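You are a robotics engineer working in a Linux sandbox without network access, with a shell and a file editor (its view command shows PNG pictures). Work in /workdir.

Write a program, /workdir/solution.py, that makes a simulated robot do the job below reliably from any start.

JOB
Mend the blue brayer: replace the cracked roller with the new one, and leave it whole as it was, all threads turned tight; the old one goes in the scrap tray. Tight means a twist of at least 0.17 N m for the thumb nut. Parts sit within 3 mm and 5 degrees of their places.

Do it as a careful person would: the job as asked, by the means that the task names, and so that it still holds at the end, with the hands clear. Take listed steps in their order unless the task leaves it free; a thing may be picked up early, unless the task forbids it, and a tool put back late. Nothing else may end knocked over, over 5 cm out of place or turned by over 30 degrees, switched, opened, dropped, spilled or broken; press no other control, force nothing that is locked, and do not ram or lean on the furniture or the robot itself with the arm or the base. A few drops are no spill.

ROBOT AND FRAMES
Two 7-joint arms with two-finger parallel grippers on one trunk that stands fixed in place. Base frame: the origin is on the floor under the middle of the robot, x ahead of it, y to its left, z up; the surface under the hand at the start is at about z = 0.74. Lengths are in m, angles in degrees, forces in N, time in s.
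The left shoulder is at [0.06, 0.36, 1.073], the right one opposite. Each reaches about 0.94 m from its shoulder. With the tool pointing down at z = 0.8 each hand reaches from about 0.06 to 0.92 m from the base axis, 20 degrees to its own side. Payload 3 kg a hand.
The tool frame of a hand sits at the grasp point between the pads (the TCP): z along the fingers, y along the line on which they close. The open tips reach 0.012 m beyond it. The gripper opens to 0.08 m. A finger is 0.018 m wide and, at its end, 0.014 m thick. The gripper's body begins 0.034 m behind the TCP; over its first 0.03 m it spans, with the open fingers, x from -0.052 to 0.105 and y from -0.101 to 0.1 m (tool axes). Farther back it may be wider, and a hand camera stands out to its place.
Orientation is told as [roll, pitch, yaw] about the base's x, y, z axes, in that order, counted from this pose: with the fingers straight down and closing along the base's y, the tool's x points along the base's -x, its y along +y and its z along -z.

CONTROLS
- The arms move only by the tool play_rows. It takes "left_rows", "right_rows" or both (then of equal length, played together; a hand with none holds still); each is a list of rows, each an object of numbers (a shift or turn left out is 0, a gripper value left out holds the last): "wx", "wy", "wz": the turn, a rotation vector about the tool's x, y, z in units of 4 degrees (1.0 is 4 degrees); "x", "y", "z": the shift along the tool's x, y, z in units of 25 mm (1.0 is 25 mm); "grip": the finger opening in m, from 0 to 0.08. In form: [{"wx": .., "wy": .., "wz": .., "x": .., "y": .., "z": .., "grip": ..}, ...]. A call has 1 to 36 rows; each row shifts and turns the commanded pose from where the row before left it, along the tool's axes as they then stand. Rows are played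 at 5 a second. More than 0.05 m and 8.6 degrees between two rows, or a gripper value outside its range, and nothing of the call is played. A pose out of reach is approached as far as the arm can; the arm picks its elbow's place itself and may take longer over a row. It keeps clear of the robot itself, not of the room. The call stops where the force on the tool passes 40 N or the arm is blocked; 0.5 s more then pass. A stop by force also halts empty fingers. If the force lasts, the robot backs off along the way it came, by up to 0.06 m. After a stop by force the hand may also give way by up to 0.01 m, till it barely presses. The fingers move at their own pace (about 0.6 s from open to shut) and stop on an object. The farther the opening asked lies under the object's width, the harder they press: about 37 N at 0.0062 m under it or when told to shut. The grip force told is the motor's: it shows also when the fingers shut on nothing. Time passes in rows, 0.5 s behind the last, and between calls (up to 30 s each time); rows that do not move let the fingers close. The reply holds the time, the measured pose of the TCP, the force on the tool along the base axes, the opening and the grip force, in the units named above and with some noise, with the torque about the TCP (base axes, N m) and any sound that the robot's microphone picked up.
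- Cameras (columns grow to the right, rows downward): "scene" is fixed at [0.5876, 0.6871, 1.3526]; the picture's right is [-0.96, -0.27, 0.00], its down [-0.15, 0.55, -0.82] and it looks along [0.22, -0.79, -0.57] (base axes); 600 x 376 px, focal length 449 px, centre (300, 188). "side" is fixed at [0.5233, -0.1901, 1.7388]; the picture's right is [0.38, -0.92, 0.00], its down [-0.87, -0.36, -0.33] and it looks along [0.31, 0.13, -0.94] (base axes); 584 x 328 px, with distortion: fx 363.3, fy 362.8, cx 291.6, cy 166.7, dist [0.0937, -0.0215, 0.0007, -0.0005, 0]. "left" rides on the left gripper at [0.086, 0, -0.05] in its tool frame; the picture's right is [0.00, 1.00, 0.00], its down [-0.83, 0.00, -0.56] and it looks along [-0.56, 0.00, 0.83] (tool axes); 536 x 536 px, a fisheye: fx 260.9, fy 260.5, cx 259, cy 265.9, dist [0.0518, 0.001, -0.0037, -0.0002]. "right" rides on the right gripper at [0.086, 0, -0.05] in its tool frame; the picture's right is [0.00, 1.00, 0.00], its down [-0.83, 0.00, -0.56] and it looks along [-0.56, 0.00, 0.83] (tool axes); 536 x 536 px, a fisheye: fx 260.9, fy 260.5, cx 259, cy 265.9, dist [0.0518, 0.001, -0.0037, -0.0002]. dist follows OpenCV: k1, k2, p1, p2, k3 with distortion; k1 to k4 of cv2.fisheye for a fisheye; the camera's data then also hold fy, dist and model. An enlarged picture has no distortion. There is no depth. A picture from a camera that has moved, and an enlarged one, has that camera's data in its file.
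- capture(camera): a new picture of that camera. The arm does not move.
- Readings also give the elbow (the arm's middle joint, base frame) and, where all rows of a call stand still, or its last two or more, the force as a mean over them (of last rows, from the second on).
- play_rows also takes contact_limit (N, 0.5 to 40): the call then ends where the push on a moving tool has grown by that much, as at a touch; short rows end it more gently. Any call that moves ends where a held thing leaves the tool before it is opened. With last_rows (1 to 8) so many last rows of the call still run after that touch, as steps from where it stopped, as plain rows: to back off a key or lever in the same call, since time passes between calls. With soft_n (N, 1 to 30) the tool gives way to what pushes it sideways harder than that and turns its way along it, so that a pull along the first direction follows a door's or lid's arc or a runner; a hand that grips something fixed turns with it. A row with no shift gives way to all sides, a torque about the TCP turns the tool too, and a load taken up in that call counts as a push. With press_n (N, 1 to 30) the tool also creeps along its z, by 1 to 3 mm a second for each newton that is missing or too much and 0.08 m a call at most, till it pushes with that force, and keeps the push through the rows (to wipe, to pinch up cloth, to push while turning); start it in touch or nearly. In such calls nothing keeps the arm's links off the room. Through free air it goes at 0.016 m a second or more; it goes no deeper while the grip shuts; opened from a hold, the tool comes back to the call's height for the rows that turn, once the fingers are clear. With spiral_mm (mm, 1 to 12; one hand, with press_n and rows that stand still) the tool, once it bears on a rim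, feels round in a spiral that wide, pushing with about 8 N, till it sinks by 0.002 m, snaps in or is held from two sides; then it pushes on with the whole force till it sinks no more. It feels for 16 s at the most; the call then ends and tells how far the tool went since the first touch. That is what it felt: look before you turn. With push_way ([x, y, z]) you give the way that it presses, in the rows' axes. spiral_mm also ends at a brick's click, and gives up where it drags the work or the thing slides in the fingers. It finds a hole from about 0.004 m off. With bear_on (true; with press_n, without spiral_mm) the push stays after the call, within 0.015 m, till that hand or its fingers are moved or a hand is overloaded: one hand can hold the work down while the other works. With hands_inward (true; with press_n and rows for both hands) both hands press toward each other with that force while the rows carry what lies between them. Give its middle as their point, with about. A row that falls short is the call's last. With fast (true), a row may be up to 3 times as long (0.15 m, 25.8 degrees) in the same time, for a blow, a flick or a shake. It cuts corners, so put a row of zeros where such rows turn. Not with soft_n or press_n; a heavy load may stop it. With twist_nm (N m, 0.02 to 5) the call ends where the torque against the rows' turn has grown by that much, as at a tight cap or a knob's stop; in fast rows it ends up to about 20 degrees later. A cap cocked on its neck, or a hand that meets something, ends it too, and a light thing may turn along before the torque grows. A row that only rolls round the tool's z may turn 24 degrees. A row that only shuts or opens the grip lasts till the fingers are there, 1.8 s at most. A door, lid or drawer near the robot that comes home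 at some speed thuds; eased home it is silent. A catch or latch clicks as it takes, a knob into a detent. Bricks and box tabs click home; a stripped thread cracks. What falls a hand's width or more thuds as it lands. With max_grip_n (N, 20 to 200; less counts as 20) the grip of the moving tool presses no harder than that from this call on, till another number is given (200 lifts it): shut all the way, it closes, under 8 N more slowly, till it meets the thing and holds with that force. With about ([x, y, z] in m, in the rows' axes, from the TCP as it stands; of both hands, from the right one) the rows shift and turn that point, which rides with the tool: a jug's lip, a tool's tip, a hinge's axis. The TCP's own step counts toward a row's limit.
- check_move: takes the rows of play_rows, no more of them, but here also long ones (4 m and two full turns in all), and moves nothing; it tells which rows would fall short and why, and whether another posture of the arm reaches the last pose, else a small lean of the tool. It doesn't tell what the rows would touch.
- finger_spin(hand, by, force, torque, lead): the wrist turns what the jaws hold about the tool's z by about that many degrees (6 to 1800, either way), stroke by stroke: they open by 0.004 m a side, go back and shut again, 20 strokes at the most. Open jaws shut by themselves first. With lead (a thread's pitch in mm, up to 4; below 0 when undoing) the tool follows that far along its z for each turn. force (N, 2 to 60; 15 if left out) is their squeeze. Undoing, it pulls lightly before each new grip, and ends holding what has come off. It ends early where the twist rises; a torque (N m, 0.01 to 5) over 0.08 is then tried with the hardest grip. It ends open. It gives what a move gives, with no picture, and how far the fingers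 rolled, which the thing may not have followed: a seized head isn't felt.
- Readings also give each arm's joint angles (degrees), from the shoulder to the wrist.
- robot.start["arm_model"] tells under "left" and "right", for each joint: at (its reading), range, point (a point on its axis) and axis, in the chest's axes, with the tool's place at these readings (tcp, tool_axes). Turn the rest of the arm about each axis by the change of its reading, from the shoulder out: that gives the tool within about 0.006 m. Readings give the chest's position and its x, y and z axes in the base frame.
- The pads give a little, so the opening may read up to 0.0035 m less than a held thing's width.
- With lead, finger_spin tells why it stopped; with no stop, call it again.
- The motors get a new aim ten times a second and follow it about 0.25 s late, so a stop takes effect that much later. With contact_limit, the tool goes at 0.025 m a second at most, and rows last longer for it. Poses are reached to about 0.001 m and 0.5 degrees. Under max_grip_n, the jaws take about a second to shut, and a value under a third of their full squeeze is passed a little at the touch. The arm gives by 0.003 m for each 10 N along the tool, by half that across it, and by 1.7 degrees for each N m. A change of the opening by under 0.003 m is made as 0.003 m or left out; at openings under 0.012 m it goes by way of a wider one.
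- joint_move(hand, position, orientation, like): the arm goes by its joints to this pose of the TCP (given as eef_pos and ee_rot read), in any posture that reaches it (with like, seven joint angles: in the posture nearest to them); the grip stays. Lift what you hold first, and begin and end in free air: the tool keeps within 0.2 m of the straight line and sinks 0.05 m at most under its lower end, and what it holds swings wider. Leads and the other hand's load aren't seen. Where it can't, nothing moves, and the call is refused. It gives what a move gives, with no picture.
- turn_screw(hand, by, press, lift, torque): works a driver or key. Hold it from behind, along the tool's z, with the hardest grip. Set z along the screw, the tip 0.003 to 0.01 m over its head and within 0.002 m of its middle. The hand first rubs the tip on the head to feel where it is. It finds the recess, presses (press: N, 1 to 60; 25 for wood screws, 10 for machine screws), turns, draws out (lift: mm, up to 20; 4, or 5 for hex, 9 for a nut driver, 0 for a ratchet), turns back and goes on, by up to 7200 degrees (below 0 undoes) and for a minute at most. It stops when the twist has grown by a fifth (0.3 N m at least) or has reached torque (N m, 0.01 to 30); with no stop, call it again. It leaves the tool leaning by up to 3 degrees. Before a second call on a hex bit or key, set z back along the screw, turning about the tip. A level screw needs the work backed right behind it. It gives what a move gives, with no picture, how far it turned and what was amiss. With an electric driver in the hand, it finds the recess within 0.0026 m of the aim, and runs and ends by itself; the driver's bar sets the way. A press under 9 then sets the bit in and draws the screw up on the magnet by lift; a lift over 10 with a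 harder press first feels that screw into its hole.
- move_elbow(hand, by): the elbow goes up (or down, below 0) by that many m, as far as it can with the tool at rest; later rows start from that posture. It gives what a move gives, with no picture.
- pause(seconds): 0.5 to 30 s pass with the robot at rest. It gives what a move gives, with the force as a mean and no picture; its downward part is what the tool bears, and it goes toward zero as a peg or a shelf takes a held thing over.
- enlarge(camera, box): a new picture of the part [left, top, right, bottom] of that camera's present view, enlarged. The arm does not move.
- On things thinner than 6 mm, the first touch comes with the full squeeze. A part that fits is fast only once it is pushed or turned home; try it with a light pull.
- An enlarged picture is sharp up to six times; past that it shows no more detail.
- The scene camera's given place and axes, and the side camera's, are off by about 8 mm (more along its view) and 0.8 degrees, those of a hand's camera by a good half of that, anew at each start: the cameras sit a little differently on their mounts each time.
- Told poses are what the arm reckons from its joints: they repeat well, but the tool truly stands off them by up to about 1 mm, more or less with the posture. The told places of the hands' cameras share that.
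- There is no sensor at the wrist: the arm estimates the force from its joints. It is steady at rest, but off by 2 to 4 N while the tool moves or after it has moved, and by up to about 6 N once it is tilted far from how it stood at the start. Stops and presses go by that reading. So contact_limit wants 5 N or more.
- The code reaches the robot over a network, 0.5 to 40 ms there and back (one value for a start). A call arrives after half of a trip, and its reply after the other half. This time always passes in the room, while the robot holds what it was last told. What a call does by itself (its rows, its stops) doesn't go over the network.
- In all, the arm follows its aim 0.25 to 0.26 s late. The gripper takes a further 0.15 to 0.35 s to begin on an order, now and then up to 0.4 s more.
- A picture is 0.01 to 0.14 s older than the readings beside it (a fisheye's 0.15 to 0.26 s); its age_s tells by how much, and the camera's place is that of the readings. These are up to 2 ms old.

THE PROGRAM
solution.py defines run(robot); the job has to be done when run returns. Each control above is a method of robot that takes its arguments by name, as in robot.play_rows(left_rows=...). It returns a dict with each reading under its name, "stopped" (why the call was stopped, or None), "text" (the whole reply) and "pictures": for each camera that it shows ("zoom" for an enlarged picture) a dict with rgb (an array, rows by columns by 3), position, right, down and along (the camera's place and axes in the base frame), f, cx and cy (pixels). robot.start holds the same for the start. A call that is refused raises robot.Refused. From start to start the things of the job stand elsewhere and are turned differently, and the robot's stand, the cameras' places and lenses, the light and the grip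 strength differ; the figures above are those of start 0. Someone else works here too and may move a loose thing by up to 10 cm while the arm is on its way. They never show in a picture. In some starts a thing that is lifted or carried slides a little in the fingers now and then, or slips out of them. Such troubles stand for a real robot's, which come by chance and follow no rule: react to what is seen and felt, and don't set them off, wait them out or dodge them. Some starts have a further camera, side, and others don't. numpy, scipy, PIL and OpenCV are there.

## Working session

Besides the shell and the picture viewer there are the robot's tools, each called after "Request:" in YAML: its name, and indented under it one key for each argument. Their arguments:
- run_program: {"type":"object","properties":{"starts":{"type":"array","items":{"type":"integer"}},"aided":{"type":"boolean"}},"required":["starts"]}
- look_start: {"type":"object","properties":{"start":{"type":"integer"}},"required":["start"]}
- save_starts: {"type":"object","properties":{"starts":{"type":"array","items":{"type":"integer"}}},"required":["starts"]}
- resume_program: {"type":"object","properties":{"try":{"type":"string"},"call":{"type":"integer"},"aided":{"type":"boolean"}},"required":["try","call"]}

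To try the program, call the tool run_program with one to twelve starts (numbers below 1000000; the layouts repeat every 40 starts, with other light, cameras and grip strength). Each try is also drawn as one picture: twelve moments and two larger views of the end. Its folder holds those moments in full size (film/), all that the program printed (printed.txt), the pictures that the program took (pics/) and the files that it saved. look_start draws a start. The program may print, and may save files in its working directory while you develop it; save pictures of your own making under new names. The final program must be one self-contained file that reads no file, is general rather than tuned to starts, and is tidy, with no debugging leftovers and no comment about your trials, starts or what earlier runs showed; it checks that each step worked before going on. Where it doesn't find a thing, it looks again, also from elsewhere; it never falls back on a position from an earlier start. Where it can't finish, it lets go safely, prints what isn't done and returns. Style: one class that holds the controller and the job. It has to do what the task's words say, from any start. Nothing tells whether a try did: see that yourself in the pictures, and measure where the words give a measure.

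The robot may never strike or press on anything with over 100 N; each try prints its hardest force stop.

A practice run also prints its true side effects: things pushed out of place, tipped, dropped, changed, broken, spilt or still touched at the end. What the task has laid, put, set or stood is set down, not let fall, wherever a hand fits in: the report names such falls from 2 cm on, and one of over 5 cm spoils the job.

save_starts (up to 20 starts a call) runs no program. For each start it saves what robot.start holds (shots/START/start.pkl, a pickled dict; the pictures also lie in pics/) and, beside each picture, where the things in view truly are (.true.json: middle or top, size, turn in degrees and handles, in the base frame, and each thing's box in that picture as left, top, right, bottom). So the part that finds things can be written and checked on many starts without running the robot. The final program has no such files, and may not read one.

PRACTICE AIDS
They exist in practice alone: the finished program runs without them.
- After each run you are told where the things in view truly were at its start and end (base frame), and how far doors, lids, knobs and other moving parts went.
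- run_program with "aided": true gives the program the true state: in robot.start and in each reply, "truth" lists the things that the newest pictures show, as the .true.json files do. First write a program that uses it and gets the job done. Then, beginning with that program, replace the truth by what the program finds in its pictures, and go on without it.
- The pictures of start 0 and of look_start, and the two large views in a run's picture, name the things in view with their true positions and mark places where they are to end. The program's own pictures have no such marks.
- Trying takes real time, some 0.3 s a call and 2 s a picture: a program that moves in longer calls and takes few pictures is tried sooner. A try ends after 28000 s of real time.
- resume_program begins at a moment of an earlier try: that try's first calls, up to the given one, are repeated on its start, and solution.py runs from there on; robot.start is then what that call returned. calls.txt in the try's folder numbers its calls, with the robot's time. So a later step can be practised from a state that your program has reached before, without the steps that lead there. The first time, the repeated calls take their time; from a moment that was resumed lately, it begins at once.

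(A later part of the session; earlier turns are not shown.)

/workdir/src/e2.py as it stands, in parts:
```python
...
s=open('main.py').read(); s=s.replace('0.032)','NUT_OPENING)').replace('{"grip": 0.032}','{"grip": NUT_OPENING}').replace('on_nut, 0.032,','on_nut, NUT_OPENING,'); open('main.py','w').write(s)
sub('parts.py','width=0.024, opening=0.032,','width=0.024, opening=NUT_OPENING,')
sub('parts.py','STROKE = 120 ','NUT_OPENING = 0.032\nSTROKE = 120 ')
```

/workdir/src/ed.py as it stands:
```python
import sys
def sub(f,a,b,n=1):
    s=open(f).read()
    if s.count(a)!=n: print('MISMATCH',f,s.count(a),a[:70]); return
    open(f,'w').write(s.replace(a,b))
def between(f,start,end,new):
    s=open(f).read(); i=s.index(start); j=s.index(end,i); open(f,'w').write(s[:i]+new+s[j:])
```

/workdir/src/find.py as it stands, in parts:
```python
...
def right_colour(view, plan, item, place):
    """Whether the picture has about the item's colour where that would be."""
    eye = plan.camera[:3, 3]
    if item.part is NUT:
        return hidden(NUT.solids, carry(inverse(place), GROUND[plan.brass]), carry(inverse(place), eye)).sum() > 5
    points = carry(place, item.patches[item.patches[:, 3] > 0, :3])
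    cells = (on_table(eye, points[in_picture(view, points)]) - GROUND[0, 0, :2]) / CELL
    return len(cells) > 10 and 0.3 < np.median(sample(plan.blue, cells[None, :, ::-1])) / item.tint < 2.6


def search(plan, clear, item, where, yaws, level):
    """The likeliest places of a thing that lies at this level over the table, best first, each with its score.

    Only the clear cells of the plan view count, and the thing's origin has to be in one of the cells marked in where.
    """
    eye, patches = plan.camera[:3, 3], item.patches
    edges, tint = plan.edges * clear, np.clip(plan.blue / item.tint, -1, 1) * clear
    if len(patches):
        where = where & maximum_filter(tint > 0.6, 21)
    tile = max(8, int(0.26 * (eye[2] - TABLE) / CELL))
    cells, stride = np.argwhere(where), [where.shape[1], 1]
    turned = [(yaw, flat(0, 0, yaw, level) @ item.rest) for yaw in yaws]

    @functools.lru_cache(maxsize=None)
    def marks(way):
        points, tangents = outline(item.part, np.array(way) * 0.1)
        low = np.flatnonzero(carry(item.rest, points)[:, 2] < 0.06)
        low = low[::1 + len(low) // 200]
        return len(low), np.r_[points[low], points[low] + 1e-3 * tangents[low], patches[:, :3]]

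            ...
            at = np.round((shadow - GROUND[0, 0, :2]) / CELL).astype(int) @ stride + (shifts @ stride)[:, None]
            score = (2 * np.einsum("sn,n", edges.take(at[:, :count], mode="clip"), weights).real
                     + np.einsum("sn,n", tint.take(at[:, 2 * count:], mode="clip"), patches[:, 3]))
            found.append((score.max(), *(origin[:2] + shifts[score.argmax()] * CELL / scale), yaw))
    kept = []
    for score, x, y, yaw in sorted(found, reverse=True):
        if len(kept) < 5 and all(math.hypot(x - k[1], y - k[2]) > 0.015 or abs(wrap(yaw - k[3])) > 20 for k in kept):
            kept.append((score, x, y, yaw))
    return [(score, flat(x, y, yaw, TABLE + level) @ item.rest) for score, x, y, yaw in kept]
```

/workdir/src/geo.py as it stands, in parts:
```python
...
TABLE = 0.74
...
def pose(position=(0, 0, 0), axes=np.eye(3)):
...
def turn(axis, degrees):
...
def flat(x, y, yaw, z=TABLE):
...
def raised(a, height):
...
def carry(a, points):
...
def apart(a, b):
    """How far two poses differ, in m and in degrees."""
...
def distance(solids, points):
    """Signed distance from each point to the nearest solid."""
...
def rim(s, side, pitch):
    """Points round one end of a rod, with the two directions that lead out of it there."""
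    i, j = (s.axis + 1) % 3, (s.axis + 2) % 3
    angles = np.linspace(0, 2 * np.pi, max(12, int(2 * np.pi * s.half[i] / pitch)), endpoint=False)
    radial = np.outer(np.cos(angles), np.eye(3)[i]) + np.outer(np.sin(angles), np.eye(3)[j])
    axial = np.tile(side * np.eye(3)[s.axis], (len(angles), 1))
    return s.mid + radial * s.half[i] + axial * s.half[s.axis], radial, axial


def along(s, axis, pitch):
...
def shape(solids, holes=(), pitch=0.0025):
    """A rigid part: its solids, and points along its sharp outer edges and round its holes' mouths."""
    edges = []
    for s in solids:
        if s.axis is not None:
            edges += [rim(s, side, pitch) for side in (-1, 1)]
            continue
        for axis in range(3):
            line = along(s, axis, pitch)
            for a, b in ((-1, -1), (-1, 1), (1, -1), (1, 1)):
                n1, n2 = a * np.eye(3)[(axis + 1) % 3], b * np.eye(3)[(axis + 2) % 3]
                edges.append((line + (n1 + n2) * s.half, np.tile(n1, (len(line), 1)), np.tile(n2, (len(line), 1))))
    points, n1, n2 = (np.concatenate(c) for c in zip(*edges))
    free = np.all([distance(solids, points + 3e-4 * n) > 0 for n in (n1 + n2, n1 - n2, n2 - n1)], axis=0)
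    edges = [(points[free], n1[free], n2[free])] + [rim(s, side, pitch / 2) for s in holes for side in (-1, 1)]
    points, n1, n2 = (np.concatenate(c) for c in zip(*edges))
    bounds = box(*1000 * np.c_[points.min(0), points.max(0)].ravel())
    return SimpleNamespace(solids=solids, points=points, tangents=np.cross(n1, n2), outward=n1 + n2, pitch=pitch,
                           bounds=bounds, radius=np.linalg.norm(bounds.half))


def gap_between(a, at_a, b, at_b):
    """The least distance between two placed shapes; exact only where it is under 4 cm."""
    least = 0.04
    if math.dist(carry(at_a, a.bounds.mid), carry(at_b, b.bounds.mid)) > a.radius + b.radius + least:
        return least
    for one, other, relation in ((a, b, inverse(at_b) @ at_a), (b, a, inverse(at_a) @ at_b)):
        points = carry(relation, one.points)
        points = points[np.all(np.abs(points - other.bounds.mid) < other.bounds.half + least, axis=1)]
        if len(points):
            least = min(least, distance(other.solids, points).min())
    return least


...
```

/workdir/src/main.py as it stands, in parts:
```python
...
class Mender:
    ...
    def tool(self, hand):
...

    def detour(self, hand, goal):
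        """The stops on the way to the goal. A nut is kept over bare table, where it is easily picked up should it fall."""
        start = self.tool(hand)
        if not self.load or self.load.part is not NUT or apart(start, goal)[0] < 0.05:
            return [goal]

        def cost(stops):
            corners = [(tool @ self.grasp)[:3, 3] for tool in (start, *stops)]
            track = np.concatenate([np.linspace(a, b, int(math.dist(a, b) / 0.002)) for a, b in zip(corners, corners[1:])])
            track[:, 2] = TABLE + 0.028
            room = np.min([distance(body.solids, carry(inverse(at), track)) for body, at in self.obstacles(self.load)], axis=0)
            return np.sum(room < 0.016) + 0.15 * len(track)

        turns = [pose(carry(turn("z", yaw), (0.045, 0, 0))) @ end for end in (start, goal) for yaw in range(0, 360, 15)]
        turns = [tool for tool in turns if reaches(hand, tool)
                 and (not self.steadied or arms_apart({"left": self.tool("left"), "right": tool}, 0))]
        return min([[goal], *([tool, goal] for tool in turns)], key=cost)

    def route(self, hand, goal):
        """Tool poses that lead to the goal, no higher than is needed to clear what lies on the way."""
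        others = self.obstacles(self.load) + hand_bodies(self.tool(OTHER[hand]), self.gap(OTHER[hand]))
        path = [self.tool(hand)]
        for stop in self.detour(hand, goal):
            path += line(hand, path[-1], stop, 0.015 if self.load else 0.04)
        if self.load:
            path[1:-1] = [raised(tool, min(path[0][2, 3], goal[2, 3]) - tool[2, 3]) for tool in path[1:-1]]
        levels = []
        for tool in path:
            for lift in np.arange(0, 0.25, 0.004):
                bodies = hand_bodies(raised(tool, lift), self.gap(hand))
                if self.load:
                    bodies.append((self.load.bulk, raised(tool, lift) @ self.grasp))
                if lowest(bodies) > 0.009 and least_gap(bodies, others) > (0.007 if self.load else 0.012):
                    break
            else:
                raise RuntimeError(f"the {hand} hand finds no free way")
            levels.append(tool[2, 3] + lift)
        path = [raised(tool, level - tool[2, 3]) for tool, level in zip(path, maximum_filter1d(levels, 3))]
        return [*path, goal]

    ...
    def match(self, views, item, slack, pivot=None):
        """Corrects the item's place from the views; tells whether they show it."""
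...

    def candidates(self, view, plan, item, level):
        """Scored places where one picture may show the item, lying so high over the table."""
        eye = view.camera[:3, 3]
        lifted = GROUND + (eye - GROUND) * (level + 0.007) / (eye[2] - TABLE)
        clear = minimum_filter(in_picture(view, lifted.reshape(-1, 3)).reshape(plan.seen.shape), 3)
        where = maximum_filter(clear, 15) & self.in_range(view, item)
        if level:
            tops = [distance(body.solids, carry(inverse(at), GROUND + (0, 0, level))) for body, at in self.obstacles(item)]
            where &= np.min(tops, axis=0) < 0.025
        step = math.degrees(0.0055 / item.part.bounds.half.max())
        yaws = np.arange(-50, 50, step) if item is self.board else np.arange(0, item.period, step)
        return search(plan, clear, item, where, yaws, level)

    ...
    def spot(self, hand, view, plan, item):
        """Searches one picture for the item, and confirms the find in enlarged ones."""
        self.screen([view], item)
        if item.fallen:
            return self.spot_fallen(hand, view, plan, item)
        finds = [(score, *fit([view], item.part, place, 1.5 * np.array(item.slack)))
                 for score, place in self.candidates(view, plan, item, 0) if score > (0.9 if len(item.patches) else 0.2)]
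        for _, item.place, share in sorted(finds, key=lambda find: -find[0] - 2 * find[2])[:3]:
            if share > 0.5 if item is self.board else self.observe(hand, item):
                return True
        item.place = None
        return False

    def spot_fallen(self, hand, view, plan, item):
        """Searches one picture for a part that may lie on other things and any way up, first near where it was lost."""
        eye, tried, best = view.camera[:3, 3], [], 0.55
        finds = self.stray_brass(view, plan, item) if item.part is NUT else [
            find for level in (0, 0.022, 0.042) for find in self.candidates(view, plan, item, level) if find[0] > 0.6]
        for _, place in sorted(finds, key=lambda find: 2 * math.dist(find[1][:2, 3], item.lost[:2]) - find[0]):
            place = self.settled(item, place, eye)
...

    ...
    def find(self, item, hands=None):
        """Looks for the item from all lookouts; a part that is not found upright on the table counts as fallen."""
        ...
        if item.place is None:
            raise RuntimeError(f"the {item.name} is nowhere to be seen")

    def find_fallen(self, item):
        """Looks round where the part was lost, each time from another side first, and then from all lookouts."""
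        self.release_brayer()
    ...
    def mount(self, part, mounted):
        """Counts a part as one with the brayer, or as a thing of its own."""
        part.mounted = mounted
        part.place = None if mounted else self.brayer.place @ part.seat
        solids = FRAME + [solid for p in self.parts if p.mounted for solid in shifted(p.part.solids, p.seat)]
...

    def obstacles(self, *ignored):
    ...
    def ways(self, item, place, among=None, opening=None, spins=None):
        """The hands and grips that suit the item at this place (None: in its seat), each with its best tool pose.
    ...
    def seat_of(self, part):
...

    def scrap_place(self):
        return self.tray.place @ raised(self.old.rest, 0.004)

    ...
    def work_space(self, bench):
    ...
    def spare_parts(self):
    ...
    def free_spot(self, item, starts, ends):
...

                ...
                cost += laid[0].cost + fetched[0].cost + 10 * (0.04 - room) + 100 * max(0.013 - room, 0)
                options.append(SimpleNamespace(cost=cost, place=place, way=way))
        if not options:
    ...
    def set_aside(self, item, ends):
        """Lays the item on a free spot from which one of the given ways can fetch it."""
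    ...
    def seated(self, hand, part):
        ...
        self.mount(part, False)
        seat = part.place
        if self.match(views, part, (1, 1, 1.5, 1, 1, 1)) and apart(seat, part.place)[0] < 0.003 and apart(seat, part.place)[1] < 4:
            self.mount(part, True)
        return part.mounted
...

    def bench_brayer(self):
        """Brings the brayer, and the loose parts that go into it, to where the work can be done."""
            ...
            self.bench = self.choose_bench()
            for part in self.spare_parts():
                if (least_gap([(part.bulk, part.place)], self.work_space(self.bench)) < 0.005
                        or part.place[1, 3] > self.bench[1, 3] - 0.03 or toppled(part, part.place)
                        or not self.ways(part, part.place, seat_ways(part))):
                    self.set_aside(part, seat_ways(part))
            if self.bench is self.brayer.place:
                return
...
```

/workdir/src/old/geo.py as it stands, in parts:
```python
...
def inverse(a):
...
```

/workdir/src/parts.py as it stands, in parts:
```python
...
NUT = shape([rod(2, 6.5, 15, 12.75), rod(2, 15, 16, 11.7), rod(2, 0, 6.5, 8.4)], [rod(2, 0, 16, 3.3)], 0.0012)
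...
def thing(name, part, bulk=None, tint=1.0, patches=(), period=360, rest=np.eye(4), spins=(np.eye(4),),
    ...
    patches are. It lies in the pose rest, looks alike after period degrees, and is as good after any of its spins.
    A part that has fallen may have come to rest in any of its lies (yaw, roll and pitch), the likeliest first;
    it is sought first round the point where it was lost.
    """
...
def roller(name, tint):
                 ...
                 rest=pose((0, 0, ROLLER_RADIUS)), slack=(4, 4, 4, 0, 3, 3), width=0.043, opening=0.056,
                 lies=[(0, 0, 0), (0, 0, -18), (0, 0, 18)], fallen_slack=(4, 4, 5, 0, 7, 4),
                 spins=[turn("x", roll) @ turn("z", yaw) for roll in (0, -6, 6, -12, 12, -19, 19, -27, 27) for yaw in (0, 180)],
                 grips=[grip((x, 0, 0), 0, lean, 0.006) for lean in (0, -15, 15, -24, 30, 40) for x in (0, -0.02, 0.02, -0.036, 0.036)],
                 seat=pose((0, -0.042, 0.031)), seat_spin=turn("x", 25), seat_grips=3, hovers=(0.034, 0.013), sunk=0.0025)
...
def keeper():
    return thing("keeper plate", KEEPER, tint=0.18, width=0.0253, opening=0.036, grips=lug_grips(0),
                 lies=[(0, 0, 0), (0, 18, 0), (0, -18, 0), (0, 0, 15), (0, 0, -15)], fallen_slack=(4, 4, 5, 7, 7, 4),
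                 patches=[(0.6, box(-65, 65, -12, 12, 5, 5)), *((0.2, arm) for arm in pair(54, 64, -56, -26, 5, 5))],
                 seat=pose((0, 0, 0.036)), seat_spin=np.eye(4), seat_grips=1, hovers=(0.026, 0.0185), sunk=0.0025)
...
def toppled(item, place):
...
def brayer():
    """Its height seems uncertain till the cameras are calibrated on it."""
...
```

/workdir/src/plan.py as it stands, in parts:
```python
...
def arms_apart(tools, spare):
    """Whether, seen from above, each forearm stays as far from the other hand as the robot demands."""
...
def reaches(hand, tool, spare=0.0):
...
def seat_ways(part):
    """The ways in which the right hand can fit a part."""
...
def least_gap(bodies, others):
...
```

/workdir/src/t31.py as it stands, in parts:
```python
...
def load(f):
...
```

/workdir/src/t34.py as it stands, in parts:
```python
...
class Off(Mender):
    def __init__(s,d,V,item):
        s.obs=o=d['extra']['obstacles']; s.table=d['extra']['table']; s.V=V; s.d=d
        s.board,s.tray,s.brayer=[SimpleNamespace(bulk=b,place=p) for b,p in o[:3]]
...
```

```bash
cd /workdir/src; cat > e4.py <<'E'
from ed import *
# skin points on rods
sub('geo.py','''    """A rigid part: its solids, and points along its sharp outer edges and round its holes' mouths."""''',
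 '''    """A rigid part: its solids, points along its sharp outer edges and round its holes' mouths, and more on its skin."""''')
sub('geo.py','''    return SimpleNamespace(solids=solids, points=points, tangents=np.cross(n1, n2), outward=n1 + n2, pitch=pitch,
                           bounds=bounds, radius=np.linalg.norm(bounds.half))''',
'''    hoops = [rim(s, 0, 0.008)[0] - s.mid + centre for s in solids if s.axis is not None
             for centre in along(s, s.axis, max(s.half[(s.axis + 1) % 3], 0.008))]
    return SimpleNamespace(solids=solids, points=points, tangents=np.cross(n1, n2), outward=n1 + n2, pitch=pitch,
                           skin=np.concatenate([points, *hoops]), bounds=bounds, radius=np.linalg.norm(bounds.half))''')
sub('geo.py','points = carry(relation, one.points)','points = carry(relation, one.skin)')
sub('geo.py','"""Points round one end of a rod, with','"""Points round one end of a rod (side 0: its middle), with')
# restings
sub('find.py','def search(plan, clear, item, where, yaws, level):','def search(plan, clear, item, where, yaws, rest):')
sub('find.py','that lies at this level over the table, best first','that lies in the pose rest but for its yaw, best first')
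sub('find.py','flat(0, 0, yaw, level) @ item.rest','turn("z", yaw) @ rest')
sub('find.py','flat(x, y, yaw, TABLE + level) @ item.rest','flat(x, y, yaw) @ rest')
sub('main.py','''    def candidates(self, view, plan, item, level):
        """Scored places where one picture may show the item, lying so high over the table."""''','''    def candidates(self, view, plan, item, level=0.0, roll=0, pitch=0):
        """Scored places where one picture may show the item, lying so high over the table and so tilted."""''')
sub('main.py','where &= np.min(tops, axis=0) < 0.025','where &= np.min(tops, axis=0) < 0.07')
sub('main.py','return search(plan, clear, item, where, yaws, level)','return search(plan, clear, item, where, yaws, raised(item.rest, level) @ turn("xy", (roll, pitch)))')
sub('main.py','self.candidates(view, plan, item, 0) if','self.candidates(view, plan, item) if')
sub('main.py','find for level in (0, 0.022, 0.042) for find in self.candidates(view, plan, item, level) if find[0] > 0.6]','find for perch in item.perches for find in self.candidates(view, plan, item, *perch) if find[0] > 0.6]')
sub('parts.py','''    A part that has fallen may have come to rest in any of its lies (yaw, roll and pitch), the likeliest first;
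    it is sought first round the point where it was lost.''','''    A part that has fallen is sought on each of its perches (level, roll and pitch), first round the point where it
    was lost. Seen from close by, it may have come to rest in any of its lies (yaw, roll and pitch), the likeliest first.''')
sub('parts.py','''fallen_slack=(4, 4, 5, 0, 7, 4),
''','''fallen_slack=(4, 4, 5, 0, 7, 4),
                 perches=[(0, 0, 0), (0.022, 0, 0), (0.042, 0, 0), (0.018, 0, 18), (0.018, 0, -18)],
''')
sub('parts.py','''                 lies=[(0, 0, 0), (0, 18, 0), (0, -18, 0), (0, 0, 15), (0, 0, -15)], fallen_slack=(4, 4, 5, 7, 7, 4),
''','''                 lies=[(0, 0, 0), (0, 18, 0), (0, -18, 0), (0, 0, 15), (0, 0, -15), (0, -36, 0), (0, 36, 0)],
                 fallen_slack=(4, 4, 5, 7, 7, 4),
                 perches=[(0, 0, 0), (0.022, 0, 0), (0.045, 0, 0), (0.008, -35, 0), (0.031, 33, 0), (0.02, 0, 18), (0.02, 0, -18)],
''')
# fallen into the seat
sub('main.py','''            raise RuntimeError(f"the {item.name} is nowhere to be seen")
''','''            raise RuntimeError(f"the {item.name} is nowhere to be seen")
        if item.fallen and item.part is not NUT and self.in_seat(item):
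            self.mount(item, True)
''')
sub('main.py','''        part.mounted = mounted
''','''        part.mounted, part.fallen = mounted, False
''')
sub('main.py','''        seat = part.place
        if self.match(views, part, (1, 1, 1.5, 1, 1, 1)) and apart(seat, part.place)[0] < 0.003 and apart(seat, part.place)[1] < 4:
''','''        if self.match(views, part, (1, 1, 1.5, 1, 1, 1)) and self.in_seat(part):
''')
sub('main.py','''    def scrap_place(self):''','''    def in_seat(self, part):
        return any(np.all(np.array(apart(self.brayer.place @ part.seat, part.place @ spin)) < (0.003, 4)) for spin in part.spins)

    def scrap_place(self):''')
# carrying nuts
between('main.py','    def detour(','    def route(','''    def risk(self, item, corners):
        """How much of the way through these points leads a nut over things or near the table's edge, in m."""
        track = np.concatenate([np.linspace(a, b, int(math.dist(a, b) / 0.002)) for a, b in zip(corners, corners[1:])])
        spots = np.c_[track, np.full(len(track), TABLE + 0.028)]
        room = np.min([distance(body.solids, carry(inverse(at), spots)) for body, at in self.obstacles(item)], axis=0)
        edge = (track - (self.table["front"], self.table["right"])).min(1)
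        return 0.002 * np.sum((room < 0.018) + np.clip((0.06 - edge) / 0.01, 0, 6) + 0.15)

    def detour(self, hand, goal):
        """The stops on the way to the goal. A nut is kept over bare table, where it is easily picked up should it fall."""
        start = self.tool(hand)
        if not self.load or self.load.part is not NUT or apart(start, goal)[0] < 0.05:
            return [goal]
        turns = [pose(carry(turn("z", yaw), (0.045, 0, 0))) @ end for end in (start, goal) for yaw in range(0, 360, 15)]
        turns = [tool for tool in turns if reaches(hand, tool)
                 and (not self.steadied or arms_apart({"left": self.tool("left"), "right": tool}, 0))]
        return min([[goal], *([tool, goal] for tool in turns)],
                   key=lambda stops: self.risk(self.load, [(tool @ self.grasp)[:2, 3] for tool in (start, *stops)]))

''')
sub('main.py','''                options.append(SimpleNamespace(cost=cost, place=place, way=way))''','''                if item.part is NUT:
                    cost += 3 * self.risk(item, [self.seat_of(item)[:2, 3], place[:2, 3]])
                options.append(SimpleNamespace(cost=cost, place=place, way=way))''')
sub('main.py','''            for part in self.spare_parts():
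                if (least_gap([(part.bulk, part.place)], self.work_space(self.bench)) < 0.005
                        or part.place[1, 3] > self.bench[1, 3] - 0.03 or toppled(part, part.place)
                        or not self.ways(part, part.place, seat_ways(part))):
                    self.set_aside(part, seat_ways(part))
''','''            for part in sorted(self.spare_parts(), key=lambda part: not part.fallen):
                if not self.ready(part):
                    self.set_aside(part, seat_ways(part))
''')
sub('main.py','''    def bench_brayer(self):''','''    def ready(self, part):
        """Whether a loose part lies out of the way of the work, and so that the right hand can fetch it."""
        body = [(part.bulk, part.place)]
        return (least_gap(body, self.work_space(self.bench)) > 0.005 and part.place[1, 3] < self.bench[1, 3] - 0.03
                and not toppled(part, part.place) and not (part.fallen and least_gap(body, self.obstacles(part)) < 0.005)
                and bool(self.ways(part, part.place, seat_ways(part))))

    def bench_brayer(self):''')
sub('t34.py',"s.obs=o=d['extra']['obstacles'];","s.obs=o=[(shape(b.solids,pitch=.006),p) for b,p in d['extra']['obstacles']];")
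E
python3 e4.py; export OMP_NUM_THREADS=1 OPENBLAS_NUM_THREADS=1; ls ../runs/034_start2{82,93}/*keeper*fallen.pkl | sed 's/.*start//; s/_.*//' | tr '\n' ' '; (python3 t34.py 282/v08 282/v09 > /tmp/a.txt 2>&1 &  python3 t34.py 293/v07 293/v08 > /tmp/b.txt 2>&1; wait); cat /tmp/a.txt /tmp/b.txt | cut -c1-220
```

```text
282/v070 282/v084 282/v086 282/v088 282/v090 282/v092 282/v094 282/v096 282/v098 282/v100 282/v102 282/v104 282/v106 293/v058 293/v075 293/v077 293/v079 293/v081 293/v083 293/v085 293/v087 293/v089 293/v091 293/v093 293/v095 293/v097 282/v084 [([629, -472, 770], 41)] => False [ 900 -130  767]p0.74 [ 629 -155  780]z0.00 [525 -96 765]z0.29 [ 905 -131  765]p0.75
282/v086 [([629, -472, 770], 41)] => ([908, -138, 770], 26) [ 897 -156  765]p0.57 [ 897 -140  767]p0.62 [ 900 -128  765]p0.49 [ 526 -266  765]p0.29
282/v088 [([629, -472, 770], 41)] => False [ 879 -121  767]p0.49 [ 896 -119  765]p0.51
282/v090 [([629, -472, 770], 41)] => False [ 887 -110  766]p0.36 [890 -81 766]p0.28 [898 -55 766]p0.28 [935 167 765]p0.45
282/v092 [([629, -472, 770], 41)] => ([629, -469, 773], 41) [ 627 -466  770]z0.74 [ 894 -128  765]p0.43 [ 888 -150  766]p0.00 [ 629 -471  781]z0.73
282/v094 [([629, -472, 770], 41)] => ([897, 150, 775], 36) [901  63 759]p0.62 [908 104 759]p0.00 [917 173 759]p0.58 [911 148 759]p0.63
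282/v096 [([629, -472, 770], 41)] => False [ 634 -171  796]z0.33 [ 899 -121  765]p0.54 [ 897 -124  765]p0.51 [ 874 -108  760]p0.49
293/v072 [([726, -244, 782], 146)] => ([726, -244, 782], 18) [ 724 -245  782]z0.80 [ 732 -245  781]z0.80 [ 702 -244  798]z0.40 [ 729 -232  767]z0.00
293/v075 [([606, -344, 767], 33)] => ([606, -345, 768], 34) [ 615 -349  768]z0.72 [ 577 -326  745]z0.35 [ 699 -289  788]z0.20 [ 515 -192  766]z0.29
293/v077 [([606, -344, 767], 33)] => ([606, -345, 767], 34) [ 612 -348  765]z0.75 [ 614 -351  767]z0.37 [ 615 -350  765]z0.25 [ 582 -320  745]z0.28
293/v079 [([606, -344, 767], 33)] => ([607, -343, 769], 35) [ 609 -341  761]z0.78 [ 583 -326  745]z0.47 [ 611 -335  781]z0.79 [ 613 -352  767]z0.33
293/v081 [([606, -344, 767], 33)] => False [888 -39 765]p0.34 [892 -24 765]p0.43 [888  26 759]p0.47 [942 171 759]p0.48
293/v083 [([606, -344, 767], 33)] => ([606, -345, 768], 34) [ 610 -347  780]z0.71 [ 610 -346  766]z0.71 [ 610 -345  765]z0.71 [ 613 -353  767]z0.35
293/v085 [([606, -344, 767], 33)] => ([893, 82, 772], 34) [904  72 759]p0.64 [932 138 759]p0.61 [967 232 759]p0.46 [944 186 759]p0.59
293/v087 [([606, -344, 767], 33)] => ([900, -37, 776], 28) [881 -25 767]p0.50 [892 -43 765]p0.63 [539  63 781]z0.26 [897 -21 765]p0.49
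```

```bash
cd /workdir/src; wc -l *.py | tail -60 | awk '{printf "%s:%s ", $2,$1}'; echo; cat mk.sh; cat t34.py
```

```text
e4.py:95 ed.py:7 find.py:84 fit.py:141 geo.py:231 main.py:1060 mock.py:102 parts.py:135 plan.py:124 t1.py:17 t10.py:27 t11.py:17 t12.py:24 t13.py:23 t14.py:16 t15.py:8 t16.py:15 t17.py:8 t18.py:14 t19.py:11 t2.py:58 t20.py:22 t21.py:12 t22.py:10 t23.py:12 t24.py:10 t25.py:21 t26.py:7 t27.py:19 t28.py:26 t29.py:26 t3.py:25 t30.py:15 t31.py:13 t32.py:13 t33.py:40 t34.py:31 t35.py:14 t36.py:15 t37.py:17 t38.py:13 t39.py:14 t4.py:15 t5.py:8 t6.py:22 t7.py:19 t8.py:12 t9.py:29 vw.py:16 x17.py:62 x18.py:25 x19.py:45 x20.py:21 x21.py:14 x22.py:24 x23.py:14 x24.py:11 xarm.py:21 xctl.py:66 total:3439 
#!/bin/bash
# mk.sh [UPTO] [state.pkl]  -> debug build ; mk.sh final -> final build
cd /workdir/src
if [ "$1" = final ]; then python3 build.py geo.py parts.py fit.py find.py plan.py main.py; exit; fi
python3 build.py geo.py parts.py fit.py find.py plan.py main.py debug.py
echo "UPTO=${1:-None}" >> ../solution.py
if [ -n "$2" ]; then echo "RESUME='$(base64 -w0 $2)'" >> ../solution.py; python3 -c "
import pickle;print('resume at call',pickle.load(open('$2','rb'))[1]['n'])"; fi
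python3 -c "import sys;sys.path.insert(0,'/workdir');import solution"
from t31 import *
import time
V_=len(sys.argv)<4
class Off(Mender):
    def __init__(s,d,V,item):
        s.obs=o=[(shape(b.solids,pitch=.006),p) for b,p in d['extra']['obstacles']]; s.table=d['extra']['table']; s.V=V; s.d=d
        s.board,s.tray,s.brayer=[SimpleNamespace(bulk=b,place=p) for b,p in o[:3]]
        s.nuts=[SimpleNamespace(mounted=False,place=p) for b,p in o[3:] if b.radius<.025]
        s.nuts+=[SimpleNamespace(mounted=False,place=s.brayer.place@pose((x.mid[0],0,.041))) for x in s.brayer.bulk.solids if abs(x.half[0]-.01275)<1e-6]
        s.log=[]
    def obstacles(s,*a): return s.obs[len(a)>1:]
    def look(s,hand,points):
        c=points.mean(0); best=[]
        for v in s.V[1:]:
            p=project(v.lens,carry(inverse(v.camera),points))
            if np.mean(np.all((p>0)&(p<v.rgb.shape[1::-1]),1))>.6: best.append((-v.lens['f'],len(best),v))
        s.log.append('%s%s'%(np.round(c*1000).astype(int),'z' if best else 'p'))
        return [b[2] for b in sorted(best)[:1 if np.ptp(points,axis=0).max()<.05 else 2]] or [s.V[0]]
    def best_lie(s,*a):
        p,sh=super().best_lie(*a); s.log[-1]+='%.2f'%sh; return p,sh
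def item_of(name):
    return nut(name,0,0) if 'nut' in name else keeper() if 'keeper' in name else roller(name,.55 if 'new' in name else .2)
if __name__=='__main__':
  for f in sys.argv[1:]:
   for f in sorted(glob.glob('../runs/0*_start'+f+'*_fallen.pkl'))[:4]:
    d,V=load(f); it=item_of(d['name']); it.fallen=True
    T=[t for t in d['truth'] or [] if t['name'] in d['name']]
    it.lost=d['extra']['lost']
    m=Off(d,V,it); t=time.process_time(); ok=m.spot('right',V[0],plan_view(V[0]),it)
    T=[t for t in T if all(math.dist(t['centre'],carry(n.place,(0,0,.008)))>.006 for n in m.nuts) or it.part is not NUT]
    print(f.split('start')[1][:8],[(np.round(np.array(t['centre'])*1000).astype(int).tolist(),t['tilt']) for t in T],'=>',ok and (np.round(carry(it.place,it.part.bounds.mid)*1000).astype(int).tolist(),round(math.degrees(math.acos(it.place[2,2])))),' '.join(m.log))
```

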